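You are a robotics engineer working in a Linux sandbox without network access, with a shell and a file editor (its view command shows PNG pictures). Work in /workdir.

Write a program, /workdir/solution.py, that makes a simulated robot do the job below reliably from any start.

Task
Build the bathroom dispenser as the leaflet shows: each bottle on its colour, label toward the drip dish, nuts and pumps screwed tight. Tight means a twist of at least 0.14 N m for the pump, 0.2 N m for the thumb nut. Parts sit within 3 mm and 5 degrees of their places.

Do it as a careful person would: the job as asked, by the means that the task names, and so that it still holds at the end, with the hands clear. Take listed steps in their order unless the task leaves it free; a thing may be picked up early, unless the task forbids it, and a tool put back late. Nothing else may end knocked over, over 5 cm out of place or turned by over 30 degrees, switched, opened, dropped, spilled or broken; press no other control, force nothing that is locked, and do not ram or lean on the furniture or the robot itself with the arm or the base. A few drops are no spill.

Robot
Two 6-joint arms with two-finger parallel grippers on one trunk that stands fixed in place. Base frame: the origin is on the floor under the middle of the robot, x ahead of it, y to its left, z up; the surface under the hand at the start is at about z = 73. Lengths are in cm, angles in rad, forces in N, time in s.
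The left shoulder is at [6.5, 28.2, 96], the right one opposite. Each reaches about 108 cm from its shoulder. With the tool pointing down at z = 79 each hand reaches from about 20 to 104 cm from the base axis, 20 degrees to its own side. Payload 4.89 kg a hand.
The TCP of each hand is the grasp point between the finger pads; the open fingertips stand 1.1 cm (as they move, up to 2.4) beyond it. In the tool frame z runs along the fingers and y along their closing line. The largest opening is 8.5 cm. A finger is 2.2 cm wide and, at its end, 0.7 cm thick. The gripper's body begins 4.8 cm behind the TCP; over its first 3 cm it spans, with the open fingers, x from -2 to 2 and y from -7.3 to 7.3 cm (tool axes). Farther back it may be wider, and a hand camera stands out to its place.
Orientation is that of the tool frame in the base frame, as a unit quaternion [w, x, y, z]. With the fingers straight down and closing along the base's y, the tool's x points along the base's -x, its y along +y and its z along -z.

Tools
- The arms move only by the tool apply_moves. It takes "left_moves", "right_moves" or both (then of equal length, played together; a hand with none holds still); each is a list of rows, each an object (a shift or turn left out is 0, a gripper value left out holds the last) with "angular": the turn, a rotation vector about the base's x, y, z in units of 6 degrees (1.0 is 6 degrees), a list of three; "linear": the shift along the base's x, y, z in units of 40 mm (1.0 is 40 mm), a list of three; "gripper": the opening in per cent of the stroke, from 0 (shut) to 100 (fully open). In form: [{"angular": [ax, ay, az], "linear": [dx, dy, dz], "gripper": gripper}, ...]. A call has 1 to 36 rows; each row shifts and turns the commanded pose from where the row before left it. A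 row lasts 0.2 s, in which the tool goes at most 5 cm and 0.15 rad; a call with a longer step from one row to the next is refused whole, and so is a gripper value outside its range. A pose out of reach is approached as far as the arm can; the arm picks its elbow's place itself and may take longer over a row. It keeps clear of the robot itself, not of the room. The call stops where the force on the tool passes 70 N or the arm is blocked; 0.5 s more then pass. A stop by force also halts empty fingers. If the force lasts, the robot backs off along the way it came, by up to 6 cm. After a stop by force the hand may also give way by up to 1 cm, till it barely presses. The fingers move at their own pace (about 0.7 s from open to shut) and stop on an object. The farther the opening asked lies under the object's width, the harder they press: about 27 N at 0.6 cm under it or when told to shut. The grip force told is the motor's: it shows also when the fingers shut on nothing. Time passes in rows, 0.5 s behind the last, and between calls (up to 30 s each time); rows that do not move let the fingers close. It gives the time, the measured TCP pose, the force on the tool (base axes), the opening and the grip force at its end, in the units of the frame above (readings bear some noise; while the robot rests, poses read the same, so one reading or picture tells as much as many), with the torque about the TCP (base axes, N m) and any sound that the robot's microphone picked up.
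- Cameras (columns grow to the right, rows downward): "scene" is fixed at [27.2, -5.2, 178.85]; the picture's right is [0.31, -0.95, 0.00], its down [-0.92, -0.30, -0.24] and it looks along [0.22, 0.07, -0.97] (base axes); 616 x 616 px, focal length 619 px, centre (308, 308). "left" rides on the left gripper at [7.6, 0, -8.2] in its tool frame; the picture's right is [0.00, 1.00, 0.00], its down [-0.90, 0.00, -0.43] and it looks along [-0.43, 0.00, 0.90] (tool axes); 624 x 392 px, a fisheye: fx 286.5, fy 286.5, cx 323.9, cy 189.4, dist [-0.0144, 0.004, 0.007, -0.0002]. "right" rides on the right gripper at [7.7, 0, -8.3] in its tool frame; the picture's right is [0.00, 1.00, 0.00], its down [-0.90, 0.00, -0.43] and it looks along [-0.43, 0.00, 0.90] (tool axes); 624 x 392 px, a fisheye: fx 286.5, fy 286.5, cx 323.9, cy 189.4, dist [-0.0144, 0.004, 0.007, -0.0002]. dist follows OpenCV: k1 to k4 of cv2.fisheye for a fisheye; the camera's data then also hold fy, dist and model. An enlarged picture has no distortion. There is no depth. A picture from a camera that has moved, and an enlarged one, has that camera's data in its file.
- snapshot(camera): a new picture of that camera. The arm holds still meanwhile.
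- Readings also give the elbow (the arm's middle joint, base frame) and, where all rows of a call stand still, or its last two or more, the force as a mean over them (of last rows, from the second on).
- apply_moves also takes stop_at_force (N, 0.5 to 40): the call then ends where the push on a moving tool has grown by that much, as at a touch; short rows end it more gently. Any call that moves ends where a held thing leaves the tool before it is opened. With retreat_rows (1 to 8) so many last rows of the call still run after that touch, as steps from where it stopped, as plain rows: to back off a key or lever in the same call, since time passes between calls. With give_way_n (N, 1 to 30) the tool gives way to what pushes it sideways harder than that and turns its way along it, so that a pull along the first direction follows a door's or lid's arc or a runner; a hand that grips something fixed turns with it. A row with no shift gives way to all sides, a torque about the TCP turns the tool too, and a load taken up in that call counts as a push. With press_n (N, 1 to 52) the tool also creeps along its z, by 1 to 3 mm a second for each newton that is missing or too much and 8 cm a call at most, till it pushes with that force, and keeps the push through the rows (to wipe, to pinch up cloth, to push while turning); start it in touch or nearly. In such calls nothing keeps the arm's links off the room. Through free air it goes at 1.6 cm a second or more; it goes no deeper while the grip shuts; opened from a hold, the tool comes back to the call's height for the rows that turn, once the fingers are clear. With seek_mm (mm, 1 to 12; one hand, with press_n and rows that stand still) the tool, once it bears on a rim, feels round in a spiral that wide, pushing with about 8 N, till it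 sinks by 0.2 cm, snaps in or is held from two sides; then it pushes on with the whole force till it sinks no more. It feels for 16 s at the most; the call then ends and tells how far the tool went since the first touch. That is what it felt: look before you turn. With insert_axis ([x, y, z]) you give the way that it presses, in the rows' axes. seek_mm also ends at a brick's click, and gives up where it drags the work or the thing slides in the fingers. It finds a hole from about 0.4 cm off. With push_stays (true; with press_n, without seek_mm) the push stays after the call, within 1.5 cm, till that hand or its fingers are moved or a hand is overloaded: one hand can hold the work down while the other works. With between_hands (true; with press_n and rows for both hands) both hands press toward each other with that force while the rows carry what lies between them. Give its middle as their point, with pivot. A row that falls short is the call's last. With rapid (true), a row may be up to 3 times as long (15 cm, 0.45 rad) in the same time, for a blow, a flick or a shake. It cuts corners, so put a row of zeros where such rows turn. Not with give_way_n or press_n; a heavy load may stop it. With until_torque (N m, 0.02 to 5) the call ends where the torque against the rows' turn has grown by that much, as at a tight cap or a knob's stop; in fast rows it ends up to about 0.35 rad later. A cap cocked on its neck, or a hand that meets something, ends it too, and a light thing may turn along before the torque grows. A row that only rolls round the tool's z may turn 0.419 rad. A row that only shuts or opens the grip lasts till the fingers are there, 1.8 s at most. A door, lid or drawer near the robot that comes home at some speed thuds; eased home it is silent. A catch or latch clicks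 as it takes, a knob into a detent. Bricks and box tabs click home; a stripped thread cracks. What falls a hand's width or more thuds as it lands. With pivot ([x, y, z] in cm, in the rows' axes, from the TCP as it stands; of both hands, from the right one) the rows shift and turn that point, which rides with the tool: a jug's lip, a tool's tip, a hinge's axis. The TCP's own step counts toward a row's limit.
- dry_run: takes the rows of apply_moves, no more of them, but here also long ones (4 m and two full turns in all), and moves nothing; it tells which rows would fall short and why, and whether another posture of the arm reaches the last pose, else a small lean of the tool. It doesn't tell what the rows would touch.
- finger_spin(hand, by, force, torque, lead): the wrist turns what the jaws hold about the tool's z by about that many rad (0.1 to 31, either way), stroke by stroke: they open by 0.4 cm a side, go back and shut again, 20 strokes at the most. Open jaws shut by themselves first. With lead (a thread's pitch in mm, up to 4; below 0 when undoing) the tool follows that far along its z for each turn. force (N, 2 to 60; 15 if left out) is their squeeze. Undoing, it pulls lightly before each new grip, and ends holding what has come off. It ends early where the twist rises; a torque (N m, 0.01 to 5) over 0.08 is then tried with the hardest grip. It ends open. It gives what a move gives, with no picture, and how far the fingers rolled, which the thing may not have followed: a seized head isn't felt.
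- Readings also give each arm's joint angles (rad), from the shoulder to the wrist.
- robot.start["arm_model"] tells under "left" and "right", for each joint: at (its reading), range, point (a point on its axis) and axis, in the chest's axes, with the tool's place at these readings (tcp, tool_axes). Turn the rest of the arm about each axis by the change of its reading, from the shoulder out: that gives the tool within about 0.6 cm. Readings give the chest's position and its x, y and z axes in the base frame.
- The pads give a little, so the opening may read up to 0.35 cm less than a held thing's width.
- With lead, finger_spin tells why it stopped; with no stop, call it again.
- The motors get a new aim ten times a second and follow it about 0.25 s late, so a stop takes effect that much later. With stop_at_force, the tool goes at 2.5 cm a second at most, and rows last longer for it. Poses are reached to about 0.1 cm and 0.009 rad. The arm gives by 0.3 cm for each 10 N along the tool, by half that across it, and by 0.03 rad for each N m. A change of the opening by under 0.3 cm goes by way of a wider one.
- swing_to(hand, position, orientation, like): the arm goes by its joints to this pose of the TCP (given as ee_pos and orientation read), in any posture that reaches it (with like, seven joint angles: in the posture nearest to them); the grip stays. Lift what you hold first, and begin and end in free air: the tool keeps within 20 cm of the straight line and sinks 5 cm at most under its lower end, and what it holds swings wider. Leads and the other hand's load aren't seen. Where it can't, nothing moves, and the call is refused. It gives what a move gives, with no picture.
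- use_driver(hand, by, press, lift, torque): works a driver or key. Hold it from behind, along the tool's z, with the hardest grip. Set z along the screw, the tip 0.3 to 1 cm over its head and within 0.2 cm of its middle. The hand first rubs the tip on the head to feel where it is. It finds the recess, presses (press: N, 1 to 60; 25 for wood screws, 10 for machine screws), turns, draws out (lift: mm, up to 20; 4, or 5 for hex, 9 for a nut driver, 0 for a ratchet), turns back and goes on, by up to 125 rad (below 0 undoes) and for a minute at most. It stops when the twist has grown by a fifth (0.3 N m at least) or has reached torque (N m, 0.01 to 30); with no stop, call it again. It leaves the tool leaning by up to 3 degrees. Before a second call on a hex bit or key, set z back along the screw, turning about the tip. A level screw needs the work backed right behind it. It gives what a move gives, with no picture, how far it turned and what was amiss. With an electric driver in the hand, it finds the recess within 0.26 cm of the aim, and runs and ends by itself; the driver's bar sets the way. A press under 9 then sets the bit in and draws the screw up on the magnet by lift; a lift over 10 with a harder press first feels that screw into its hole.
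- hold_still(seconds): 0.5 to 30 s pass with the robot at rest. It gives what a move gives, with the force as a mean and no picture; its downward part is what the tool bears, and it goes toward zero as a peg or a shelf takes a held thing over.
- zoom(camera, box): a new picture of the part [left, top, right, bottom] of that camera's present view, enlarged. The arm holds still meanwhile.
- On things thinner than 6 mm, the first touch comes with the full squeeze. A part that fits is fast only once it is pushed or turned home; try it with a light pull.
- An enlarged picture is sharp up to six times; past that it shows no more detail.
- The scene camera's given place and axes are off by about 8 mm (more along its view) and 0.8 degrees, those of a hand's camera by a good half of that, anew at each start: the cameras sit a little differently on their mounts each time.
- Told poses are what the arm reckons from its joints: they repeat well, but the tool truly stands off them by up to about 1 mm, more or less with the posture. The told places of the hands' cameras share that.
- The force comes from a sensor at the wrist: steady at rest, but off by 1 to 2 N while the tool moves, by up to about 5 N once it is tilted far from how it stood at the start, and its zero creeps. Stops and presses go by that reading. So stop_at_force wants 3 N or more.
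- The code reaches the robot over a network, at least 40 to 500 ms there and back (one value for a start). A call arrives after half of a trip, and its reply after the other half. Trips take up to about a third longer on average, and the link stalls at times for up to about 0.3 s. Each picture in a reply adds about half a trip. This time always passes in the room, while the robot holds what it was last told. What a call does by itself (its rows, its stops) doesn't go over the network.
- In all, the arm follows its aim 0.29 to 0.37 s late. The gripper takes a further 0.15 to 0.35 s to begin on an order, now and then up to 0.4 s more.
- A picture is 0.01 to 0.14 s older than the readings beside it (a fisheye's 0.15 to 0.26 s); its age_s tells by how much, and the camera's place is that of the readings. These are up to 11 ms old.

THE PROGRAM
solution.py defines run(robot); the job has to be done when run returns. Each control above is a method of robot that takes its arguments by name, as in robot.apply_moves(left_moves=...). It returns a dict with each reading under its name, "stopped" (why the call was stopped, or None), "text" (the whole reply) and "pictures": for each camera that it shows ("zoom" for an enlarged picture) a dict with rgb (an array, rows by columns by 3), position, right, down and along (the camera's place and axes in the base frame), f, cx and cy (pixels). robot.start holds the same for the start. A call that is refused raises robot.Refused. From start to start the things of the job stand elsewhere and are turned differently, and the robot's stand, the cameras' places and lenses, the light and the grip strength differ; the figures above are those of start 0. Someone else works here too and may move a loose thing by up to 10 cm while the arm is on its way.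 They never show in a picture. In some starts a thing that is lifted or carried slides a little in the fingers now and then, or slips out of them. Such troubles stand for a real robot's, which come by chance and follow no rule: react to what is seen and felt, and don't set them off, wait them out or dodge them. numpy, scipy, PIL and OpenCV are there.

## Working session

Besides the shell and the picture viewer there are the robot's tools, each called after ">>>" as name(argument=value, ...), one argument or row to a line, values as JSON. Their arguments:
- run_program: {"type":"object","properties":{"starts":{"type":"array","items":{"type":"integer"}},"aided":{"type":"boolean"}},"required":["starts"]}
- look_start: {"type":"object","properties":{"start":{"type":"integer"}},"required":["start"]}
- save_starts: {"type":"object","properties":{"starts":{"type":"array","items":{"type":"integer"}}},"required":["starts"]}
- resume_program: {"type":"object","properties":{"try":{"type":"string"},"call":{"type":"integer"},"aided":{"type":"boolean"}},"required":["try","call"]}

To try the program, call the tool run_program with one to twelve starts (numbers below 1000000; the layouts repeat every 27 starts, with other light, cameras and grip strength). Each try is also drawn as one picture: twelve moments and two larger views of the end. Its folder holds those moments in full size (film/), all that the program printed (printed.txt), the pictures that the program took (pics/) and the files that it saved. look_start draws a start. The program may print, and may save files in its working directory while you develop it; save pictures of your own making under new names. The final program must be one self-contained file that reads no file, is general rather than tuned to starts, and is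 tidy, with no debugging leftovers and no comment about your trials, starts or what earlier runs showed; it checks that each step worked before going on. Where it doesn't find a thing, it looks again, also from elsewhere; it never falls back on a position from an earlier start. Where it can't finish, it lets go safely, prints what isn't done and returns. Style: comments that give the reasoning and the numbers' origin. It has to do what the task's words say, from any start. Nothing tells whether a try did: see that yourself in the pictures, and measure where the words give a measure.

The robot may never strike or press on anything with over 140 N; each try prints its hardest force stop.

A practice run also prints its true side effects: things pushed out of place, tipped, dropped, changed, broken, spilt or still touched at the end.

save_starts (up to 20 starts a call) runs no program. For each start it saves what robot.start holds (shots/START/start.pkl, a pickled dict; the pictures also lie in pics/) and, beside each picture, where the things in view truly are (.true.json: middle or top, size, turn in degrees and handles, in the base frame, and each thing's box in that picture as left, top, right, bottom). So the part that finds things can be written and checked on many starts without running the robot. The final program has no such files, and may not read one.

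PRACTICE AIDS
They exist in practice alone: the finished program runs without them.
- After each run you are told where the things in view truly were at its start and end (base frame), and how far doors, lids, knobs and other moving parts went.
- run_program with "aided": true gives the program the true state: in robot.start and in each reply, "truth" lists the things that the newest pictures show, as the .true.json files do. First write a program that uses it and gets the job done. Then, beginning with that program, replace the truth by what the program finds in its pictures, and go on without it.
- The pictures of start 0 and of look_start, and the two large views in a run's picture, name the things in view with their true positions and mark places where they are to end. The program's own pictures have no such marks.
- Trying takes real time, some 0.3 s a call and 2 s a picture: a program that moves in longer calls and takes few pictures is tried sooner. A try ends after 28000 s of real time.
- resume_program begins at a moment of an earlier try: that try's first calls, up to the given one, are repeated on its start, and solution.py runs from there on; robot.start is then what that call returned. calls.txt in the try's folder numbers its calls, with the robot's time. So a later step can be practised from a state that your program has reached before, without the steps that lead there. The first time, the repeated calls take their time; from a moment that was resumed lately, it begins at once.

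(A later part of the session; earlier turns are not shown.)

```bash
cd /workdir; cat src/i_screw.py src/z_run.py src/b_models.py
```

```text
# ----------------------------------------------------------------------------
# Screwing
# ----------------------------------------------------------------------------
# Both threads are right-handed. A nut (M8) runs 6 turns from where it rests on its post,
# a pump 1.5 turns from where it rests on its neck, at whatever angle it was put there.
NUT_LEAD, NUT_TURN = 0.125, 6 * 360
PUMP_LEAD, PUMP_TURN = 0.3, 536
EASE = 3.0  # turned by this much against a hard stop, the pads give and do not slip
FINE = 1.5  # at a thread's end the torque rises by 0.1 N m for each degree
# The task's 0.2 and 0.14 N m, plus the thread's own friction and the sensor's noise (0.035 each).
NUT_TORQUE, PUMP_TORQUE = 0.27, 0.21


def twist(arm, degrees, lead=0.0, step=15.0, **options):
    """Turn the load clockwise; return how far it went."""
    before = arm.roll_at(arm.tool)
    arm.roll(degrees, lead, step, **options)
    return arm.roll_at(arm.tool) - before


def held_down(arm):
    """Try the load with a light pull. If it comes up, it stays 0.7 cm higher."""
    start = arm.tool
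    if arm.straight(raised(start, 0.7), CRAWL, stop_at_force=5) is None:
        return False
    arm.straight(start, CRAWL)
    return True


def start_nut(arm):
    """Turn a nut into its thread under a light push; tell whether it has caught."""
    arm.roll(min(20 - arm.roll_at(arm.tool), 0))
    arm.roll(120, NUT_LEAD, 15, press_n=4)
    return held_down(arm)


def tighten(arm, zero, torque, step, most):
    """Turn on in small steps, since the wrist reads a torque well only at rest; return the highest."""
    peak, end = 0.0, min(arm.roll_at(arm.tool) + most, arm.ROLL_LIMIT - step)
    for _ in range(int(most / FINE)):
        if peak >= torque or arm.roll_at(arm.tool) > end:
            break
        arm.roll(step if peak < 0.6 * torque else FINE)
        peak = max(peak, arm.read("torque")[2] - zero)
    return peak


def hand_for(arm, part):
    """The hand that has just put a part there, unless only the other gets straight above it."""
    above = pose(part.T[:3, 3] + (HOVER + 5) * EZ, DOWN)
    if arm.other.reaches(above) and not arm.reaches(above):
        arm = arm.other
    arm.other.park()
    return arm


def grip_from_above(scene, arm, part, width, spins, rating):
    """Grip a part that stands on its thread, at the spin whose wrist roll is rated lowest.
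    Return the torque that the wrist reads with nothing in the fingers."""
    # The fingertips stay 0.3 cm over the part's lower rim.
    grasp = pose((0.3 + fingertip(width)) * EZ, DOWN)
    above = backed(upright(*part.T[:3, 3]) @ grasp, HOVER)
    # Rolling is three times as fast in rows that do nothing else, so it comes after the way there.
    arm.travel(above @ upright(0, 0, 0, np.clip(arm.roll_at(arm.tool), -160, 160) - arm.roll_at(above)), width + 1.4)
    if part.shape is PUMP:  # from here the spout shows best, and the fingers have to miss it
        part.T = turn_spout(part.T, [arm.shoot(part.middle + 5 * EZ, 7)], scene.things(part))
    options = np.array([upright(*part.T[:3, 3], yaw_of(part.T) + spin) @ grasp for spin in spins])
    ok, rolls, _ = arm.posture(options)
    if not ok.any():
        raise Trouble(f"the {part.kind.name} is out of reach from above")
    best = np.where(ok, rating(rolls), np.inf).argmin()
    arm.roll(rolls[best] - arm.roll_at(arm.tool))
    if arm.straight(options[best], CREEP, stop_at_force=TOUCH):
        arm.straight(backed(options[best], HOVER), 1.5)
        raise Trouble(f"the fingers do not get round the {part.kind.name}")
    zero = arm.read("torque")[2]
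    arm.grip(0)
    part.in_hand, part.width, arm.load = inverse(arm.tool) @ part.T, width, part
    if not holds(arm, width):
        release(scene, arm)
        raise Trouble(f"the fingers missed the {part.kind.name}")
    return zero


def screw_nut(scene, arm, nut):
    """Run a nut that has caught its thread down onto the bar, and prove it tight."""
    arm, end = hand_for(arm, nut), scene.base[2, 3] + BAR_Z + BAR_THICKNESS
    grip_from_above(scene, arm, nut, NUT_WIDTH, ROUND, lambda rolls: np.abs(rolls - 60))
    arm.load = nut.in_hand = None
    for _ in range(3):
        reply = arm.call("finger_spin", hand=arm.name, by=np.radians(NUT_TURN) * 0.6, force=15,
                         torque=NUT_TORQUE, lead=10 * NUT_LEAD)
        if reply["stopped"]:
            break
    nut.T = raised(nut.T, end - nut.T[2, 3])
    arm.straight(backed(arm.tool, HOVER), 1.5)
    zero = grip_from_above(scene, arm, nut, NUT_WIDTH, ROUND, lambda rolls: np.abs(rolls - 60))
    torque = tighten(arm, zero, NUT_TORQUE, FINE, 30)
    release(scene, arm)
    print(f"The nut holds {torque:.2f} N m.")
    # A weak grip slips on the knurl a little short of the aim.
    if torque < NUT_TORQUE - 0.04:
        raise Trouble("the nut is not tight")


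def aim_spout(arm, roll):
    """Take a pump off its thread and seat it anew with the wrist at this roll, if it comes off.

    The thread takes hold as soon as the pump is seated. It lets go to a light pull at its
    very start, which is a hard stop and so is sought in small steps.
    """
    seat = arm.tool
    for _ in range(5):
        arm.roll(-EASE)
        if not held_down(arm):
            arm.roll(roll - arm.roll_at(arm.tool))
            seat = pose(seat[:3, 3], arm.tool[:3, :3])
            if lower(arm, seat, ()) > 0.3:  # it rides on the neck's rim; let free, it slides on by itself
                arm.grip(PUMP_WIDTH + 1.4)
                arm.straight(seat, CREEP, stop_at_force=TOUCH)
                arm.grip(0)
            return


def screw_pump(scene, arm, pump):
    """Seat a pump so that its spout will end over the dish, and screw it tight."""
    arm = hand_for(arm, pump)
    # The spout has to pass between the fingers, which leave it 30 degrees to either side.
    spins = [side + off for side in (0, 180) for off in range(-15, 16, 5)]

    def aimed(rolls):
        """From the roll at which the pump is gripped, the roll that aims its spout."""
        return wrap(rolls + yaw_of(pump.T) - yaw_of(scene.base) - PUMP_TURN + 180)

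    def rating(rolls):
        """The lower that roll, the more travel is left for screwing."""
        usable = (np.abs(aimed(rolls)) < arm.ROLL_LIMIT) & (rolls > 5 * EASE - arm.ROLL_LIMIT)
        return np.where(usable, aimed(rolls), 999)

    zero = grip_from_above(scene, arm, pump, PUMP_WIDTH, spins, rating)
    aim_spout(arm, np.clip(aimed(arm.roll_at(arm.tool)), -arm.ROLL_LIMIT, arm.ROLL_LIMIT))
    torque = turned = 0.0
    while torque < PUMP_TORQUE and turned < 2.5 * PUMP_TURN:
        if arm.roll_at(arm.tool) > arm.ROLL_LIMIT - 15:
            release(scene, arm, 1.4)
            zero = grip_from_above(scene, arm, pump, PUMP_WIDTH, spins, lambda rolls: rolls)
        # The torque begins to rise some 25 degrees before the thread's end.
        free = PUMP_TURN - 25 - turned
        wanted = min(arm.ROLL_LIMIT - 2 - arm.roll_at(arm.tool), free if free > -60 else 90)
        if wanted > 3:
            went = twist(arm, wanted, PUMP_LEAD, 12, until_torque=0.08)
            turned += went
            if went > wanted - 2:
                continue
        before = arm.roll_at(arm.tool)
        torque = tighten(arm, zero, PUMP_TORQUE, EASE, 45)
        turned += arm.roll_at(arm.tool) - before
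    release(scene, arm, 1.4)
    print(f"The pump holds {torque:.2f} N m after {turned:.0f} degrees.")
    if torque < PUMP_TORQUE:
        raise Trouble("the pump does not get tight")


# ----------------------------------------------------------------------------
# The job, in the leaflet's order
# ----------------------------------------------------------------------------
def put_dish(scene):
    install(scene, "dish", seats_at(scene, DISH_X, 0, PLATE, (0, 180)), [0.7])


def put_bottles(scene):
    for pocket in (2, 1, 0):
        install(scene, "bottle", seats_at(scene, ROW_X, POCKET_Y[pocket], PLATE), [1.3], pocket)


def put_sleeves(scene):
    for y in POST_Y:
        install(scene, "sleeve", seats_at(scene, ROW_X, y, PLATE, ROUND), [POST_TOP - PLATE])


def put_bar(scene):
    install(scene, "bar", seats_at(scene, ROW_X, 0, BAR_Z, (0, 180)), [POST_TOP - BAR_Z, PLATE + NECK_TOP - BAR_Z])


def put_nuts(scene):
    for y in POST_Y:
        # A nut has to be turned at once to stay on its post, so the hand must stand upright.
        seats = seats_at(scene, ROW_X, y, BAR_Z + BAR_THICKNESS + NUT_LEAD * NUT_TURN / 360, ROUND, slant=8)
        install(scene, "nut", seats, [0.35], caught=start_nut, fasten=screw_nut)


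def put_pumps(scene):
    # From the left on: the pumps lie to the right, so the slanted hand comes in over bare necks.
    for y in POCKET_Y:
        seats = seats_at(scene, ROW_X, y, PLATE + NECK_TOP - NECK_OVERLAP, ROUND)
        install(scene, "pump", seats, [NECK_OVERLAP + TUBE_LENGTH, NECK_OVERLAP], fasten=screw_pump)


def clear_hands(scene):
    for arm in scene.arms:
        try:
            if arm.load is not None and arm.load.placed:
                release(scene, arm)
            elif arm.load is not None:
                persist(lay_down, scene, arm)
            arm.park()
        except (Trouble, Failure) as trouble:
            print(f"The {arm.name} hand is not clear, since {trouble}.")


def run(robot):
    scene = Scene(robot)
    steps = [("finding the parts", functools.partial(persist, Scene.survey)), ("the drip dish", put_dish),
             ("the bottles", put_bottles), ("the sleeves", put_sleeves), ("the lock bar", put_bar),
             ("the thumb nuts", put_nuts), ("the pumps", put_pumps)]
    try:
        while steps:
            steps[0][1](scene)
            steps.pop(0)
        print("The dispenser is built.")
    except Exception as failure:  # whatever it is, the hands are still to be cleared
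        print(f"Not done, since {failure}: {', '.join(name for name, _ in steps)}.")
    finally:
        clear_hands(scene)


# ----------------------------------------------------------------------------
# Models. The sizes were measured by fitting these edges to calibrated pictures.
# Each origin is the middle of the underside, unless said otherwise.
# ----------------------------------------------------------------------------
def walls(hx, hy, thickness, z, x=0.0, y=0.0):
    return [wall for s in (-1, 1) for wall in (
        box((x + s * hx, x + s * (hx - thickness)), (y - hy, y + hy), z),
        box((x - hx, x + hx), (y + s * hy, y + s * (hy - thickness)), z))]


def rim(hx, hy, thickness, z, x=0.0, y=0.0):
    return np.vstack([rectangle(hx - inset, hy - inset, z, x, y) for inset in (0, thickness)])


def block(hx, hy, height):
    """The solid and the twelve edges of a block."""
    uprights = [line((x, y, 0), (x, y, height)) for x, y in grid((-hx, hx), (-hy, hy))]
    return (box((-hx, hx), (-hy, hy), (0, height)),
            np.vstack([rectangle(hx, hy, 0), rectangle(hx, hy, height), *uprights]))


# The base's x runs from the dish to the bottles, its y along the row of bottles.
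PLATE, ROW_X, DISH_X = 2.0, 2.6, -3.5
POCKET_Y, POST_Y = (6.0, 0.0, -6.0), (11.6, -11.6)
POST_TOP, SLEEVE_HEIGHT, BAR_THICKNESS, NECK_TOP = 14.4, 10.5, 0.8, 12.8
BAR_Z = PLATE + SLEEVE_HEIGHT
NECK_OVERLAP = 0.9  # a pump's collar goes this far over the neck before it rests on the thread
NUT_WIDTH, PUMP_WIDTH = 2.65, 3.25

BASE = Shape(
    [box((-6, 6), (-13.5, 13.5), (0, PLATE)), *walls(2.18, 8.88, 0.19, (PLATE, 2.7), DISH_X),
     *[wall for y in POCKET_Y for wall in walls(2.68, 2.68, 0.14, (PLATE, 3.3), ROW_X, y)],
     *[cylinder(0.38, (PLATE, POST_TOP - 0.1), ROW_X, y) for y in POST_Y]],
    [rectangle(5.98, 13.47, PLATE, step=0.4), rim(2.18, 8.88, 0.19, 2.7, DISH_X),
     *[rim(2.68, 2.68, 0.14, 3.3, ROW_X, y) for y in POCKET_Y],
     *[rectangle(2.0, 2.0, PLATE, ROW_X, y) for y in POCKET_Y],
     *[line((ROW_X, y, PLATE), (ROW_X, y, 13), 0.38) for y in POST_Y],
     *[circle(0.29, POST_TOP, ROW_X, y) for y in POST_Y]])

DISH = Shape([*walls(1.8, 8.5, 0.27, (0, 1.8)), box((-1.8, 1.8), (-8.5, 8.5), (0, 0.25))],
             [rim(1.8, 8.5, 0.27, 1.8), rectangle(1.8, 8.5, 0, step=0.5), rectangle(1.53, 8.23, 0.25, step=0.5)])

# The body is 4.6 square with edges rounded by 0.3; the label is on its -x face.
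BOTTLE = Shape(
    [box((-2.0, 2.0), (-2.3, 2.3), (0.3, 10.1)), box((-2.3, 2.3), (-2.0, 2.0), (0.3, 10.1)),
     box((-2.0, 2.0), (-2.0, 2.0), (0, 10.4)), cylinder(1.2, (10.4, 12.65))],
    [rectangle(2.0, 2.0, 10.1, radius=0.3), rectangle(2.0, 2.0, 0.3, radius=0.3),
     *[line((x, y, 0.5), (x, y, 10), 0.3) for x, y in grid((-2.0, 2.0), (-2.0, 2.0))],
     circle(0.87, NECK_TOP), circle(1.2, 12.66), line((0, 0, 10.6), (0, 0, 12.6), 1.2)])

SLEEVE = Shape([cylinder(0.875, (0, SLEEVE_HEIGHT))],
               [*[circle(r, z) for r in (0.875, 0.56) for z in (0, SLEEVE_HEIGHT)],
                line((0, 0, 0.1), (0, 0, SLEEVE_HEIGHT - 0.1), 0.875)])

BAR = Shape([block(2.1, 13.0, BAR_THICKNESS)[0]],
            [block(2.1, 13.0, BAR_THICKNESS)[1],
             *[circle(1.36, z, 0, y) for y in POCKET_Y for z in (0, BAR_THICKNESS)],
             *[circle(0.47, z, 0, y, 0.1) for y in POST_Y for z in (0, BAR_THICKNESS)]])

NUT = Shape([cylinder(1.32, (0, 1.39)), cylinder(0.9, (1.39, 1.74))],
            [circle(1.3, 0), circle(1.3, 1.39), circle(1.04, 1.39), circle(0.9, 1.74),
             line((0, 0, 0.1), (0, 0, 1.3), 1.32, 0.15)])

# The pump's origin is the middle of its collar's lower rim; its spout points along x.
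TUBE_LENGTH = 8.85
PUMP_SOLIDS = [cylinder(1.62, (0, 1.8)), cylinder(0.26, (-TUBE_LENGTH, 0)), cylinder(0.45, (1.8, 3.2)),
               cylinder(1.18, (3.2, 4.4)), rod((1.1, 0, 4.05), (3.35, 0, 4.05), 0.38)]
PUMP_TOP = Shape(PUMP_SOLIDS[:-1], [
    circle(1.62, 0), circle(1.62, 1.8), line((0, 0, 0.1), (0, 0, 1.7), 1.62, 0.15),
    line((0, 0, 1.9), (0, 0, 3.1), 0.45, 0.15),
    circle(1.18, 3.2), circle(1.18, 4.4), line((0, 0, 3.3), (0, 0, 4.3), 1.18, 0.15)])
PUMP_BODY = Shape(PUMP_SOLIDS[:-1], [line((0, 0, -8.6), (0, 0, 0), 0.26), circle(0.15, -TUBE_LENGTH), PUMP_TOP.edges])
SPOUT = Shape(PUMP_SOLIDS, [line((1.2, 0, 4.05), (3.2, 0, 4.05), 0.38, 0.1),
                            line((3.35, -0.25, 4.05), (3.35, 0.25, 4.05), step=0.1),
                            line((3.35, 0, 3.8), (3.35, 0, 4.3), step=0.1)])
PUMP = Shape(PUMP_SOLIDS, [PUMP_BODY.edges, SPOUT.edges])

# What else stands near the job: the holders of the pumps, the sleeves and the bar, and the leaflet.
RACK_HEIGHT, BOARD_HEIGHT, PEG_HEIGHT, STAND_HEIGHT = 9.4, 0.8, 4.0, 1.2
RACK = Shape([block(11.0, 2.0, RACK_HEIGHT)[0], box((-12.6, 12.6), (-1.6, 1.6), (0, 0.3))],
             [block(11.0, 2.0, RACK_HEIGHT)[1], *[circle(0.4, RACK_HEIGHT, x) for x in (-7.5, 0, 7.5)]])
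BOARD = [box((-6, 6), (-2, 2), (-BOARD_HEIGHT, 0)), *[cylinder(0.45, (0, PEG_HEIGHT), x) for x in (-3.5, 3.5)]]
STAND = [box((-0.85, 0.85), (-9, 9), (-STAND_HEIGHT, -0.7)),
         *[box((-2.85, 2.85), (y - 0.55, y + 0.55), (-STAND_HEIGHT, 0)) for y in (-9.2, 9.2)]]
# An A3 sheet that leans back by 30 degrees; the origin lies under its lower edge.
SHEET = pose((0, 0, 0.6), turn(EY, 30))
LEAFLET = Shape([box((0, 0.3), (-21, 21), (-0.6, 29.7)).at(SHEET), box((1, 15), (-21, 21), (0, 1))],
                [line(*carry(SHEET, ends), step=0.5) for ends in (
                    [(0, -21, 0), (0, 21, 0)], [(0, -21, 0), (0, -21, 12)], [(0, 21, 0), (0, 21, 12)])])

FULL_OPENING = 8.53


def fingertip(opening):
    """How far the tips stand beyond the TCP: they swing forward on an arc as they shut."""
    return np.interp(opening, (0, 3.4, 6.0, FULL_OPENING), (2.4, 2.28, 1.88, 1.1))


def gripper_solids(opening):
    """The hand in the tool frame, from the fingertips back; the last two carry the camera."""
    h, tip = opening / 2, fingertip(opening)
    root, knuckle = tip - 3.75, 6.3 + 0.12 * opening
    fingers = [box((-x, x), (s * h, s * y), z) for x, y, z in (
        (1.1, h + 0.9, (tip - 1.2, tip)), (1.1, h + 1.25, (root, tip - 1.2)),
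        (1.4, h + 2.3, (root - 1.0, root)), (1.95, min(h + 4.2, knuckle), (-4.8, root - 1.0)))
        for s in (-1, 1)]
    return fingers + [box((-1.95, 1.95), (-knuckle, knuckle), (-9.3, -4.8)),
                      cylinder(3.9, (-16, -8.0)), box((-5.3, -3), (-2.5, 2.5), (-12.2, -7.8)),
                      box((3, 7), (-1.5, 1.5), (-15, -10)), box((6.0, 10), (-2.3, 2.3), (-12, -7.6))]


@functools.cache
def gripper_skin(opening):
    """Points on the hand, and the room each wants: the fingers are known best."""
    solids = gripper_solids(opening)
    steps = [0.4] * 2 + [0.6] * 2 + [0.8] * 4 + [1.3] * 5
    skins = [solid.skin(step) for solid, step in zip(solids, steps)]
    room = [np.full(len(skin), 0.6 * (step - 0.4)) for skin, step in zip(skins, steps)]
    return np.vstack(skins), np.concatenate(room)


def clearance(points, solids, room=0.0, far=3.0):
    """For each row of points the least distance to the solids, less the points' room."""
    result, room = np.full(len(points), far), np.broadcast_to(room, points.shape[1])
    reach = far + room.max()
    low, high = points.min(1) - reach, points.max(1) + reach
    for solid in solids:
        middle, half = solid.T[:3, 3], np.abs(solid.T[:3, :3]) @ solid.half
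        rows = np.flatnonzero(((low < middle + half) & (high > middle - half)).all(1))
        if len(rows):
            i, j = np.nonzero((np.abs(points[rows] - middle) < half + reach).all(2))
            np.minimum.at(result, rows[i], solid.distance(points[rows[i], j]) - room[j])
    return result
```

```bash
cd /workdir; cat src/d_arm.py
```

```text
# ----------------------------------------------------------------------------
# The arms
# ----------------------------------------------------------------------------
class Trouble(Exception):
    """A step went wrong; the caller looks again and tries anew."""


class Failure(Exception):
    """A step cannot be done."""


class Arm:
    """One arm with its gripper and camera. Poses are in the frame that both arms share."""

    ROLL_LIMIT = 164.0  # the last joint stops at 170 degrees

    def __init__(self, scene, name):
        self.scene, self.name, self.side = scene, name, 1 if name == "left" else -1
        start = scene.readings
        model = start["arm_model"][name]
        point, axis = np.array(model["point"]), np.array(model["axis"])
        self.root = point[0] + start["chest position"]
        self.upper = np.linalg.norm(np.cross(point[3] - point[1], axis[1]))
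        self.fore = np.linalg.norm(np.cross(point[4] - point[3], axis[1]))
        self.inward = abs((point[5] - point[0]) @ axis[1])
        self.wrist = abs((point[6] - point[5]) @ axis[5])
        self.hand = np.linalg.norm(np.cross(model["tcp"] - point[5], axis[5]))
        self.limits = np.array(model["range"])
        # Calibration finds what the told positions lack, how the camera sits on its mount,
        # and the tone in which it shows the table.
        self.offset, self.mount, self.grey = np.zeros(3), np.eye(4), np.zeros(3)
        self.lens = start["pictures"][name]
        self.camera = inverse(self.tool) @ View(self.lens, self).told
        self.load = None  # the part in the fingers
        self.barred = []  # tool poses that the arm turned out not to get to
        self.other = None

    def read(self, key):
        return np.array(self.scene.readings[f"{self.name}_{key}"], float)

    @property
    def tool(self):
        w, *xyz = self.read("orientation")
        return pose(self.read("ee_pos") + self.offset, Rotation.from_quat([*xyz, w]).as_matrix())

    @property
    def opening(self):
        return float(np.clip(self.read("opening"), 0, FULL_OPENING))

    # -- kinematics --
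    def plane(self, wrist, z):
        """The arm's forward direction, the normal of its plane, and the second wrist axis."""
        r = wrist - self.root
        lean = np.arcsin(np.minimum(self.inward / np.hypot(r[:, 0], r[:, 1]), 1))
        psi = np.arctan2(r[:, 1], r[:, 0]) + self.side * lean
        forward = np.c_[np.cos(psi), np.sin(psi), 0 * psi]
        normal = np.cross(EZ, forward)
        return forward, normal, unit(np.cross(z, normal))

    def posture(self, poses):
        """For each pose: whether the arm reaches it in its elbow-up posture, the roll of
        the last joint, and the chain of points from the elbow to the flange."""
        poses = np.reshape(poses, (-1, 4, 4))
        x, z = poses[:, :3, 0], poses[:, :3, 2]
        wrist = poses[:, :3, 3] - self.hand * z
        forward, normal, axis = self.plane(wrist, z)
        end = wrist - self.wrist * axis + self.side * self.inward * normal
        r, h = ((end - self.root) * forward).sum(1), end[:, 2] - self.root[2]
        a, b = self.upper, self.fore
        bend = np.arccos(np.clip((r * r + h * h - a * a - b * b) / (2 * a * b), -1, 1))
        lift = np.arctan2(r, h) - np.arctan2(b * np.sin(bend), a + b * np.cos(bend))
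        pitch = lift + bend - np.arctan2(-axis[:, 2], (axis * forward).sum(1))
        roll = np.degrees(np.arctan2((np.cross(x, axis) * z).sum(1), -(x * axis).sum(1)))
        elbow = self.root + a * (np.sin(lift)[:, None] * forward + np.cos(lift)[:, None] * EZ)
        # Keep away from the stretched elbow, the wrist's singular, sideways pose, and the trunk.
        ok = (bend > 0.3) & (np.abs((z * normal).sum(1)) < 0.9) & (np.hypot(elbow[:, 0], elbow[:, 1]) > 22)
        ok &= np.abs(roll) < self.ROLL_LIMIT
        for angle, (low, high) in zip((lift, bend, pitch), self.limits[[1, 3, 4]]):
            ok &= (angle > low + 0.1) & (angle < high - 0.1)
        for T in self.barred:
            ok &= (np.linalg.norm(wrist - backed(T, self.hand)[:3, 3], axis=1) > 4) | (z @ T[:3, 2] < 0.97)
        return ok, roll, np.stack([elbow, end, wrist - self.wrist * axis, wrist, wrist + 8 * z], 1)

    def reaches(self, poses):
        return self.posture(poses)[0].all()

    def roll_at(self, T):
        return self.posture(T)[1][0]

    def solids(self, tool=None, loaded=True):
        """The arm as it stands, or with the tool at a pose; its joint housings are 12 cm wide."""
        tool = self.tool if tool is None else tool
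        chain = self.posture(tool)[2][0]
        links = [rod(p - 5 * unit(q - p), q + 5 * unit(q - p), 6.0) for p, q in zip(chain, chain[1:4])]
        hand = [solid.at(tool) for solid in gripper_solids(self.opening)]
        load = self.load.shape.at(tool @ self.load.in_hand) if loaded and self.load else []
        return links + [rod(chain[3], chain[4], 5.0)] + hand + load

    def room(self, poses, opening, solids, load=None):
        """The clearance of arm, hand and load points at each pose."""
        poses = np.reshape(poses, (-1, 4, 4))
        chain = self.posture(poses)[2]
        skin, room = gripper_skin(round(opening, 1))
        if load is not None:
            skin, room = np.vstack([skin, load]), np.r_[room, np.zeros(len(load))]
        share = np.linspace(0, 1, 6)[:, None, None, None]
        links = np.concatenate(share * chain[:, 1:] + (1 - share) * chain[:, :-1], axis=1)
        return np.minimum(clearance(carry_all(poses, skin), solids, room), clearance(links, solids, 6.5))

    def stretch(self, A, B, step=4.5):
        """Poses from A to B. The roll goes the way that the last joint can, and a sine
        profile eases both ends, since the arm follows late and would cut corners."""
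        rolls = self.posture([A, B])[1]
        swing = angle_between(A[:3, 2], B[:3, 2])
        pivot = unit(np.cross(A[:3, 2], B[:3, 2])) * np.radians(swing)
        n = int(max(gap(A, B)[0] / step, swing / 8, abs(rolls[1] - rolls[0]) / 8)) + 1
        while True:
            s = np.arange(n + 1) / n
            s = s - 0.5 * np.sin(2 * np.pi * s) / (2 * np.pi) * min(1, 6 / n)
            p = A[:3, 3] + np.outer(s, B[:3, 3] - A[:3, 3])
            z = Rotation.from_rotvec(np.outer(s, pivot)).apply(A[:3, 2].copy())
            roll = np.radians(rolls[0] + s * (rolls[1] - rolls[0]))
            x = Rotation.from_rotvec(roll[:, None] * z).apply(-self.plane(p - self.hand * z, z)[2])
            poses = [pose(pi, frame(zi, xi)) for pi, zi, xi in zip(p, z, x)]
            # A row may go 5 cm and 8.6 degrees.
            if n > 150 or all(np.less(gap(a, b), (4.9, 8.4)).all() for a, b in zip(poses, poses[1:])):
                return poses[1:]
            n += 1

    # -- moves --
    def call(self, control, **arguments):
        try:
            reply = getattr(self.scene.robot, control)(**arguments)
        except self.scene.robot.Refused as refusal:
            raise Trouble(f"{control} was refused: {refusal}")
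        if f"{self.name}_ee_pos" in reply:
            self.scene.readings = reply
        return reply

    def play(self, poses, opening=None, rest=0, **options):
        """Go through the poses, one row each, and rest; return why the arm stopped, if it did."""
        rows = [{"linear": ((b[:3, 3] - a[:3, 3]) / 4).tolist(),
                 "angular": (np.degrees(rotvec(b[:3, :3] @ a[:3, :3].T)) / 6).tolist()}
                for a, b in zip([self.tool, *poses], poses)] + [{} for _ in range(rest)]
        if opening is not None:
            rows[0]["gripper"] = float(np.clip(100 * opening / FULL_OPENING, 0, 100))
        for first in range(0, len(rows), 36):
            stopped = self.call("apply_moves", **{f"{self.name}_moves": rows[first:first + 36]},
                                **options)["stopped"]
            if stopped:
                return stopped
        return None

    def grip(self, opening):
        self.play([], opening, rest=1)

    def straight(self, goal, step, **options):
        start = self.tool
        distance, angle = gap(start, goal)
        n = int(max(distance / step, angle / 8)) + 1
        return self.play([between(start, goal, (k + 1) / n) for k in range(n)], **options)

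    def roll(self, degrees, lead=0.0, step=22.0, **options):
        """Turn about the fingers' axis, clockwise as the hand sees it, and follow a thread's lead."""
        start, n = self.tool, int(abs(degrees) / step) + 1
        return self.play([start @ upright(0, 0, lead * angle / 360, angle)
                          for angle in np.linspace(0, degrees, n + 1)[1:]], **options)

    def detours(self, start, goal):
        """Lists of stops from one pose to another: straight; up, across and down; back along the
        fingers; through the open space before the arm; and, with a load, low or round a bend."""
        def over(T, lift, back=0):
            return shifted(T, (top + lift - T[2, 3]) * EZ - back * unit(T[:3, 3] - self.root) * (1, 1, 0))

        top = max(start[2, 3], goal[2, 3])
        middle = pose((58, 20 * self.side, self.scene.table + 36), DOWN)
        ends = [[over(start, *how), over(goal, *how)] for how in grid((0, 5, 10, 16, 24), (0, 8, 18, -10))]
        ends += [[backed(start, a), backed(goal, b)] for a, b in grid((0, 12), (0, 12))]
        vias = [[], *ends, *[[first, middle, last] for first, last in ends[4:20:4] + ends[20:]]]
        if self.load is None:
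            return [[start, *stops, goal] for stops in vias]
        for share, lift in grid((0.4, 0.7), (0, 5, 10)):
            low = shifted(start, share * (goal - start)[:3, 3] * (1, 1, 0) + 1.5 * EZ)
            vias.append([raised(start, 1.5), low, over(low, lift), over(goal, lift)])
        aside = unit(np.cross(EZ, (goal - start)[:3, 3]))
        for share, distance, lift in grid((0.5, 0.8), (-12, -6, 6, 12), (0, 6)):
            bend = over(shifted(between(start, goal, share), distance * aside), lift)
            vias.append([over(start, lift), bend, over(goal, lift)])
        return sorted(([start, *stops, goal] for stops in vias), key=self.hazard)

    def hazard(self, stops):
        """A way's length, weighted by what a fall of the load would do there: it should be
        carried low, and 12 cm or more from the table's edge."""
        edge, total = np.percentile(self.scene.bare[:, 0], 2), 0.0
        for a, b in zip(stops, stops[1:]):
            x, _, z = np.linspace(*[carry(T @ self.load.in_hand, self.load.shape.middle) for T in (a, b)], 10).T
            weight = 0.5 + (z - self.scene.table) / 10 + np.clip(edge + 12 - x, 0, None) / 2
            total += weight.mean() * (gap(a, b)[0] + 2)
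        return total

    def route(self, start, goal, opening, narrow=False):
        """A clear way to the goal, as one pose for each row, or None."""
        def rooms(poses):
            """Over the ground and beside things: being close to the one gives no leave as to the other."""
            return np.array([self.room(poses, opening, solids, load) for solids in groups])

        groups = self.scene.ground(), self.scene.things() + self.other.solids()
        load = None if self.load is None else carry(self.load.in_hand, self.load.shape.skin(0.8))
        ends = rooms([start, goal])
        if ends[:, 1].min() < (-0.3 if narrow else 0) or not self.reaches(goal):
            return None
        options, least = [], np.minimum(0.4, ends.min(1, keepdims=True) - 0.3)
        for stops in self.detours(start, goal):
            legs = [self.stretch(a, b) for a, b in zip(stops, stops[1:]) if max(gap(a, b)) > 0.01]
            poses = [T for leg in legs for T in leg + leg[-1:]][:-1] or [goal]
            fine = np.array([between(a, b, s) for a, b in zip([start, *poses], poses) for s in (0.5, 1)])
            # The arm may stand a little outside its usual range, but not leave it on the way.
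            if not self.reaches(fine[min(self.posture(fine)[0].argmax(), 8):]):
                continue
            # A way should have 2 cm of room, except near an end that has less itself.
            # Space in which something unseen may stand is left steeply.
            near = [end - 0.1 + np.where(end < -1, 0.6, 0.25) * np.linalg.norm(fine[:, :3, 3] - T[:3, 3], axis=1)
                    for end, T in zip(ends.T[..., None], (start, goal))]
            room = rooms(fine)
            spare = (room - least)[room < np.minimum(2.0, np.minimum(*near))]
            if not len(spare):
                return poses
            options.append((spare.min() - 0.002 * len(poses), poses))
        spare, poses = max(options, key=lambda option: option[0], default=(-np.inf, None))
        if not narrow or spare < 0:
            return None
        # A narrow way is taken at a third of the speed, at which the arm keeps to it.
        return [between(a, b, s) for a, b in zip([start, *poses], poses) for s in (1 / 3, 2 / 3, 1)]

    def travel(self, goal, opening=None, exact=True):
        """Go to the goal through free air. A goal that the arm does not get to is not chosen again."""
        widest = self.opening if opening is None else max(opening, self.opening)
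        poses = self.route(self.tool, goal, widest) or self.route(self.tool, goal, opening or widest, narrow=True)
        stopped = poses and self.play(poses, opening, rest=2)
        if stopped:
            raise Trouble(f"the {self.name} arm was {stopped.split(';')[0]}")
        if not np.less(gap(self.tool, goal), (1.0, 3.0)).all():
            self.barred.append(goal)
            if exact or not poses:
                raise Trouble(f"the {self.name} arm {'fell short' if poses else 'has no clear way'}")

    def parking_place(self):
        """Beside the base and out of the other arm's way, with a side view of the space above it."""
        if self.scene.base is None:
            return pose(self.root + (32, 8 * self.side, 16), DOWN)
        return self.viewpoint(self.scene.base[:3, 3] + (ROW_X, 0, 15), 50, -70 * self.side, 30)

    def park(self):
        place = self.parking_place()
        if max(gap(self.tool, place)) > 3:
            self.barred = [T for T in self.barred if gap(T, place)[0] > 8]
            self.travel(place, FULL_OPENING if self.load is None else None)

    # -- the camera --
    def viewpoint(self, target, distance, azimuth, elevation, facing=None):
        """The tool pose from which the camera looks at the target in this direction,
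        with the hand turned to face that way or another."""
        right = turn(EZ, azimuth if facing is None else facing) @ EY
        R = frame(turn(EZ, azimuth) @ turn(EY, elevation) @ EX, right)
        return pose(target - distance * R[:, 2], R) @ inverse(self.camera)

    def shoot(self, target=None, radius=0.0):
        """An enlarged picture of the ball round the target, or of the view's whole middle."""
        lens = self.lens
        size = np.array(lens["rgb"].shape[1::-1])
        middle, half = np.array([lens["cx"], lens["cy"]]), 160.0
        if target is not None:
            x = carry(inverse(self.tool @ self.camera @ self.mount), target)
            # In the fisheye the distance from the centre is the angle; 52 px is sixfold.
            middle = middle + lens["f"] * np.radians(angle_between(x, EZ)) * unit(x[:2])
            half = np.clip(lens["f"] * np.arctan2(radius, np.linalg.norm(x)), 52, 180)
        middle = np.clip(middle, half, size - half)
        box_ = np.rint(np.r_[middle - half, middle + half]).astype(int).tolist()
        picture = self.call("zoom", camera=self.name, box=box_)["pictures"]["zoom"]
        view = View(picture, self)
        view.tool = self.tool
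        view.hand = [solid.at(self.tool) for solid in gripper_solids(self.opening)[:-2]]
        view.hand += self.other.solids(loaded=False)
        return view
# NOTES (dev only)
Leaflet: 1 base 2 dish 3 bottles 4 sleeves 5 bar 6 nuts 7 pumps; top view shows spouts toward the dish. Pockets left->right: green, cream, orange.
27 layouts saved in shots/N (dev/m.py prints truth). Base at x 56..71,y -9..16; bar (-14,0), sleeves (+4/+11,-20.5), rack (-1,-30.5), leaflet ~(+32,-4), flask handle (-2.5,+47.8). Table z=73.
Pumps lie (head down 10 deg), or hang upright on rack edge (5,7,8,15,16,20,22,24,26), or are in the table gap (1: tilt150, 5: tilt127). Scene camera varies a lot -> use hand cameras.
apply_moves returns no pictures; zoom = 624x624 pinhole with same axes as camera. Hand camera error up to 1.2 cm along view -> self-calibrate on base (gives 0.2 mm consistency).
Dims: base 12x27x2, pockets x=2.6 pitch 6 outer 2.68 inner 2.54 top 3.3, patch 2.0; dish frame x=-3.5 outer 2.18x8.88 w .19 top 2.7; posts (2.6,+-11.6) r .38 top 14.4
bottle half 2.3 shoulder 10.4 neck r1.2 top 12.8 ri .87; label on truth -y face. pump: collar r1.62 z0..1.8, stem .45, head r1.18 z3.2..4.4, spout z4.05 len3.35, tip -8.85 r.26
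nut r1.3 h1.4, r2 1.04, r3 .9 at 1.75; sleeve r.875 ri.56 h10.5; board 12x4x.75; rack 22x4x9.4 holes r.4 pitch 7.5; bar holes R1.35 r.47
Gripper: tip 1.1 open, 2.25 at 3.4cm, 2.4 shut; pad 3.75 long; finger outer = op/2+1.25; knuckle +-7.3 open(z-3.3..-9.2), 6.6 at 3.4, 6.1 shut; box x-5.3 z-7.8..-12.2; camera x6.3..9.7 z-7.9..-11.6
```

```bash
cd /workdir; ls runs/034_start2026 | head; cat dev/zp.py; sed -n '255,352p' runs/034_start2026/calls.txt | cut -c1-220
```

```text
calls.txt
film
film.png
pics
printed.txt
solution.py
"""python3 dev/zp.py run call... : the zoom pictures of an unrecorded run -> dev/v.png"""
import sys,glob,cv2,numpy as np
d=sys.argv[1]; calls=[int(l.split()[0]) for l in open(d+'/calls.txt') if l.strip().endswith('zoom')]
fs=sorted(glob.glob(d+'/pics/*_zoom.png')); print(len(calls),len(fs)); m=dict(zip(calls,fs))
ims=[]
for c in sys.argv[2:]:
    im=cv2.resize(cv2.imread(m[int(c)]),(400,400),interpolation=cv2.INTER_AREA); cv2.putText(im,c,(5,20),0,.7,(0,0,255),2); ims.append(im)
while len(ims)%4: ims.append(0*ims[0])
cv2.imwrite('dev/v.png',np.vstack([np.hstack(ims[i:i+4]) for i in range(0,len(ims),4)]))
255 862.8 s apply_moves
256 863.1 s zoom
257 863.7 s zoom
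258 869.2 s apply_moves
259 869.5 s zoom
260 874.0 s apply_moves
261 876.3 s apply_moves
262 878.1 s apply_moves
263 879.4 s apply_moves
264 882.2 s apply_moves
265 884.3 s apply_moves
266 884.6 s zoom
267 888.1 s apply_moves
268 888.4 s zoom
269 891.9 s apply_moves
270 892.2 s zoom
271 895.9 s apply_moves
272 896.2 s zoom
273 899.3 s apply_moves
274 899.6 s zoom
275 936.6 s apply_moves
276 939.5 s apply_moves
277 939.9 s zoom
278 943.3 s apply_moves
279 943.6 s zoom
280 948.3 s apply_moves
281 948.6 s zoom
282 964.6 s apply_moves
283 964.9 s zoom
284 969.4 s apply_moves
285 971.7 s apply_moves
286 973.6 s apply_moves
287 974.8 s apply_moves
288 976.7 s apply_moves
289 979.8 s apply_moves
290 980.2 s zoom
291 983.6 s apply_moves
292 983.9 s zoom
293 987.5 s apply_moves
294 987.8 s zoom
295 991.5 s apply_moves
296 991.9 s zoom
297 995.6 s apply_moves
298 995.9 s zoom
299 1028.3 s apply_moves
300 1028.7 s zoom
301 1031.9 s apply_moves
302 1032.2 s zoom
303 1037.4 s apply_moves
304 1037.8 s zoom
305 1058.0 s apply_moves
306 1061.5 s apply_moves
307 1061.9 s zoom
308 1066.3 s apply_moves
309 1068.7 s apply_moves
310 1070.5 s apply_moves
311 1071.8 s apply_moves
312 1073.9 s apply_moves
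313 1077.4 s apply_moves
314 1080.5 s apply_moves
315 1080.8 s zoom
316 1084.2 s apply_moves
317 1084.5 s zoom
318 1088.0 s apply_moves
319 1088.4 s zoom
320 1092.0 s apply_moves
321 1092.4 s zoom
322 1096.0 s apply_moves
323 1096.4 s zoom
324 1130.8 s apply_moves
325 1133.6 s apply_moves
326 1133.9 s zoom
327 1137.1 s apply_moves
328 1137.5 s zoom
329 1142.5 s apply_moves
330 1142.9 s zoom
331 1179.1 s apply_moves
332 1182.1 s apply_moves
333 1182.5 s zoom
334 1185.9 s apply_moves
335 1186.3 s zoom
336 1189.7 s apply_moves
337 1190.1 s zoom
338 1193.7 s apply_moves
339 1194.1 s zoom
340 1200.3 s apply_moves
341 1203.5 s apply_moves
342 1203.9 s zoom
343 1235.8 s apply_moves
344 1236.2 s zoom
345 1239.4 s apply_moves
346 1239.8 s zoom
347 1244.0 s apply_moves
348 1244.3 s zoom
349 1278.1 s apply_moves
350 1281.2 s apply_moves
351 1281.6 s zoom
352 1285.0 s apply_moves
```

```bash
cd /workdir; cat src/c_fit.py; cat dev/ld.py; cat wrap.py
```

```text
# ----------------------------------------------------------------------------
# Pictures, and fitting a model's edges to them
# ----------------------------------------------------------------------------
class View:
    """One enlarged (hence undistorted) picture of a hand camera."""

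    def __init__(self, picture, arm):
        # On a log scale an edge is as strong in shade as in full light; the offset keeps
        # the grain of black areas down.
        self.tone = cv2.GaussianBlur(np.log(np.ascontiguousarray(picture["rgb"], np.float32) + 25), (0, 0), 1.0)
        self.f, self.centre = picture["f"], np.array([picture["cx"], picture["cy"]])
        self.told = pose(picture["position"], frame(np.array(picture["along"], float),
                                                    np.array(picture["right"], float)))
        self.arm = arm  # it holds the calibration, which so reaches earlier views too
        self.hand = []  # the robot's solids that may be in the way
        self.tool = None  # where the hand stood
        self.fresh = None  # if set, only the edges within this mask count

    @property
    def T(self):
        return shifted(self.told @ self.arm.mount, self.arm.offset)

    @property
    def eye(self):
        return self.T[:3, 3]

    def project(self, points):
        T = self.T
        X = (points - T[:3, 3]) @ T[:3, :3]
        depth = np.maximum(X[..., 2], 1e-3)
        return self.centre + self.f * X[..., :2] / depth[..., None], depth

    def sees(self, points, solids=(), border=3):
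        uv, depth = self.project(points)
        seen = (depth > 2) & (uv > border).all(1) & (uv < np.array(self.tone.shape[1::-1]) - border).all(1)
        # Other things count as a little larger, since they are known less well.
        for solid in (*self.hand, *solids):
            if seen.any():
                seen[seen] = ~solid.hides(self.eye, points[seen], 0.12)
        return seen

    def homography(self, origin, step=1.0):
        """From steps along x and y, on the level plane through the origin, to pixels."""
        K = np.array([[self.f, 0, self.centre[0]], [0, self.f, self.centre[1]], [0, 0, 1]])
        return K @ self.T[:3, :3].T @ np.c_[step * EX, step * EY, origin - self.eye]

    def silhouette(self, solids):
        mask = np.zeros(self.tone.shape[:2], np.uint8)
        for solid in solids:
            uv, depth = self.project(solid.skin(2.0))
            if (depth > 1).any():
                hull = cv2.convexHull(np.clip(uv[depth > 1], -5000, 5000).astype(np.int32))
                cv2.fillConvexPoly(mask, hull, 1)
        return cv2.dilate(mask, np.ones((9, 9)))

    def free(self):
        """1 where the robot's own hands do not fill the picture."""
        return 1 - self.silhouette(self.hand)

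    def changes_since(self, earlier, table, solids):
        """This view with only those edges that differ from an earlier picture from the same
        place, or that lie on the solids."""
        H = earlier.homography(table * EZ) @ np.linalg.inv(self.homography(table * EZ))
        old = cv2.warpPerspective(earlier.tone, H, self.tone.shape[1::-1], borderMode=cv2.BORDER_REPLICATE,
                                  flags=cv2.INTER_LINEAR | cv2.WARP_INVERSE_MAP)
        new = self.tone - np.median(self.tone - old, axis=(0, 1))
        # The hand comes back to within 1 mm, so what stands tall may shift by 2 px.
        near = np.ones((5, 5))
        excess = np.maximum(new - cv2.dilate(old, near), cv2.erode(old, near) - new).max(2)
        view = copy.copy(self)
        view.fresh = cv2.dilate((excess > 0.05).astype(np.uint8), np.ones((9, 9))) | self.silhouette(solids)
        return view

    def gradient(self):
        """Direction (rad) and strength (0 to 1) of the edge at each pixel."""
        gx, gy = (cv2.Sobel(self.tone, cv2.CV_32F, *d) / 8 for d in ((1, 0), (0, 1)))
        a, b = (gx * gx - gy * gy).sum(2), (2 * gx * gy).sum(2)
        square = np.hypot(a, b)
        # Only the crest of an edge counts, or strong edges would be wider than faint ones.
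        crest = square / (cv2.dilate(square, np.ones((3, 3))) + 1e-9)
        strength = crest * square / (square + 0.025 ** 2) * self.free
        return np.arctan2(b, a) / 2, strength if self.fresh is None else strength * self.fresh

    def read(self, image, uv, border=cv2.BORDER_REPLICATE):
        uv = np.asarray(uv, np.float32)
        flat = uv.reshape(-1, 2)
        flat = np.pad(flat, ((0, -len(flat) % 1024), (0, 0))).reshape(-1, 1024, 2)
        out = cv2.remap(image, flat, None, cv2.INTER_LINEAR, borderMode=border)
        return out.reshape(-1, *image.shape[2:])[:uv.size // 2].reshape(uv.shape[:-1] + image.shape[2:])


def outline(shape, T, view, others=()):
    """The points and tangents of the shape's edges that this view should show."""
    P, tangent = carry(T, shape.edges[:, :3]), shape.edges[:, 3:6] @ T[:3, :3].T
    P = P + shape.edges[:, 6:] * unit(np.cross(tangent, P - view.eye))
    seen = view.sees(P, others) & (np.abs((unit(P - view.eye) * tangent).sum(1)) < 0.97)
    for solid in shape.at(T):
        if seen.any():
            seen[seen] = ~solid.hides(view.eye, P[seen], -0.02)
    return P[seen], tangent[seen]


class Scan:
    """Edge strength along short lines across a model's outline in one view.

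    Sample i moves along its line by slope[i] . dP pixels when its point moves by dP, so any
    small change of pose can be rated by looking up these lines alone.
    """

    def __init__(self, shape, T, view, reach, others=()):
        self.view = view
        self.P, tangent = outline(shape, T, view, others)
        self.count = len(self.P)
        if not self.count:
            return
        uv, depth = view.project(self.P)
        along = unit(view.project(self.P + 0.01 * tangent)[0] - uv)
        self.across = across = np.c_[-along[:, 1], along[:, 0]]
        self.slope = np.stack([((view.project(self.P + 0.01 * e)[0] - uv) * across).sum(1) / 0.01
                               for e in np.eye(3)], 1)
        self.scale = view.f / np.median(depth)  # pixels per cm
        self.half = int(reach * self.scale) + 4
        steps = np.arange(-self.half - 1, self.half + 2)
        lines = uv[:, None] + steps[None, :, None] * across[:, None]
        tone = sum(view.read(view.tone, lines + k * along[:, None]) for k in (-2.5, 0, 2.5)) / 3
        slope = np.linalg.norm(tone[:, 2:] - tone[:, :-2], axis=2) / 2
        # Grain gives slopes of about 0.005 per pixel, the faintest true edges about 0.02.
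        self.strength = slope ** 2 / (slope ** 2 + 0.02 ** 2)
        if view.fresh is not None:
            self.strength *= view.read(view.fresh, lines[:, 1:-1])
        left, mid, right = slope[:, :-2], slope[:, 1:-1], slope[:, 2:]
        is_peak = (mid > left) & (mid >= right) & (mid > 0.008)
        vertex = (left - right) / (2 * np.minimum(left - 2 * mid + right, -1e-9))
        self.peaks = np.where(is_peak, steps[2:-2] + vertex, 1e4)
        self.weights = np.where(is_peak, self.strength[:, 1:-1], 0)

    def jacobian(self, origin):
        return np.c_[np.cross(self.P - origin, self.slope), self.slope]

    def rate(self, shifts, blur):
        """The summed edge strength for each row of pixel shifts, with a tolerance of `blur` cm."""
        sigma = max(blur * self.scale, 1.0)
        table = np.pad(self.weights, ((0, 0), (1, 1)))
        soft = table.copy()
        for k in range(1, int(2 * sigma) + 1):
            w = np.exp(-0.5 * (k / sigma) ** 2)
            soft[:, k:] = np.maximum(soft[:, k:], w * table[:, :-k])
            soft[:, :-k] = np.maximum(soft[:, :-k], w * table[:, k:])
        index = np.clip(np.rint(shifts).astype(int) + self.half, 0, 2 * self.half)
        return soft[np.arange(self.count), index].sum(-1)

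    def match(self, shift, blur):
        """For each sample the offset of its likeliest edge, and the trust in it."""
        sigma = max(blur * self.scale, 0.8)
        trust = self.weights * np.exp(-0.5 * ((self.peaks - shift[:, None]) / sigma) ** 2)
        rows, best = np.arange(self.count), trust.argmax(1)
        return np.where(trust[rows, best] > 1e-6, self.peaks[rows, best], shift), trust[rows, best]


def scan_all(shape, T, views, reach, others=()):
    scans = [Scan(shape, T, v, reach, others) for v in views]
    return [s for s in scans if s.count >= 8]


def settle(scans, jacobians, spread, start, blurs):
    """Least squares on the edges, with ever less tolerance, under a prior of this spread."""
    x = np.array(start, float)
    for blur in blurs:
        for _ in range(3):
            A, b = np.diag(1 / spread ** 2), np.zeros(len(x))
            for scan, J in zip(scans, jacobians):
                offset, trust = scan.match(J @ x, blur)
                # Neighbouring samples share their errors, so each counts as 2 px or 1 mm off.
                w = trust / (4 + (0.1 * scan.scale) ** 2)
                A += (J * w[:, None]).T @ J
                b += J.T @ (w * offset)
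            x = np.linalg.solve(A, b)
    return x


def support(scans, blur=0.05):
    """The share of the expected outline that the pictures bear out."""
    trust = [s.match(np.zeros(s.count), blur)[1] for s in scans]
    return np.concatenate(trust).mean() if trust else 0.0


def fit(shape, T, views, spread, search=None, others=(), axes=np.eye(3)):
    """Refine a pose on the views' edges; return it with its support.

    `spread` is how far it may be off: three turns (degrees) and three shifts along `axes`.
    `search` has the same form and gives the ranges that are first tried out in steps.
    """
    to_rad = np.r_[np.full(3, np.pi / 180), np.ones(3)]
    spread = np.maximum(np.asarray(spread, float) * to_rad, 1e-6)
    basis = np.kron(np.eye(2), axes)
    size = np.linalg.norm(shape.edges[:, :3], axis=1).mean()
    lever = np.r_[np.full(3, size), np.ones(3)]
    if search is not None:
        ranges = np.asarray(search, float) * to_rad * lever
        step = 0.08
        while np.prod(2 * np.ceil(ranges / step) + 1) > 12000:
            step *= 1.15
        tries = grid(*[span(r, step) for r in ranges]) / lever
        scans = scan_all(shape, T, views, np.linalg.norm(ranges) + 0.2, others)
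        if not scans:
            return T, 0.0
        score = sum(s.rate(tries.astype(np.float32) @ (s.jacobian(T[:3, 3]) @ basis).T.astype(np.float32), 0.6 * step)
                    for s in scans)
        T = nudged(T, basis @ tries[score.argmax()])
    for blurs in ((0.12, 0.07), (0.05, 0.03)):
        scans = scan_all(shape, T, views, 0.45, others)
        if not scans:
            return T, 0.0
        T = nudged(T, basis @ settle(scans, [s.jacobian(T[:3, 3]) @ basis for s in scans],
                                     spread, np.zeros(6), blurs))
    return T, support(scan_all(shape, T, views, 0.2, others))


def fit_near(shape, T, views, spread, searches, others, axes=np.eye(3)):
    """Fit from the expected pose, and from farther off only where that is clearly better:
    parallel edges, as on a thin wall, are easily taken for each other."""
    best = fit(shape, T, views, spread, None, others, axes)
    for search in searches:
        if best[1] < 0.7:
            far = fit(shape, T, views, spread, search, others, axes)
            best = far if far[1] > best[1] + 0.06 else best
    return best


def merit(shape, T, views, others):
    """Like the support, but summed: of two readings of a picture the one that explains more wins."""
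    return sum((scan.match(np.zeros(scan.count), 0.06)[1] - 0.3).sum()
               for scan in scan_all(shape, T, views, 0.2, others))
import sys,pickle; sys.path.insert(0,'dev')
import numpy as np
import glob; G={}; exec(compile(''.join(open(f).read() for f in sorted(glob.glob('src/*.py')))+open('dev/wrap.py').read(),'all','exec'),G)
def load(run,n):
    from acc import recs
    rs=recs(run); d=pickle.load(open(f'{run}/state{n}.pkl','rb')); G['VERBOSE']=0
    class Rb: start=d['start']
    class REC: pass
    G['REC']=REC; sc=G['Scene'](Rb); G['_load'](sc,f'{run}/state{n}.pkl'); sc.readings=[r for _,_,r in rs[1:n+1] if 'left_ee_pos' in r][-1]
    return sccat: wrap.py: No such file or directory
```

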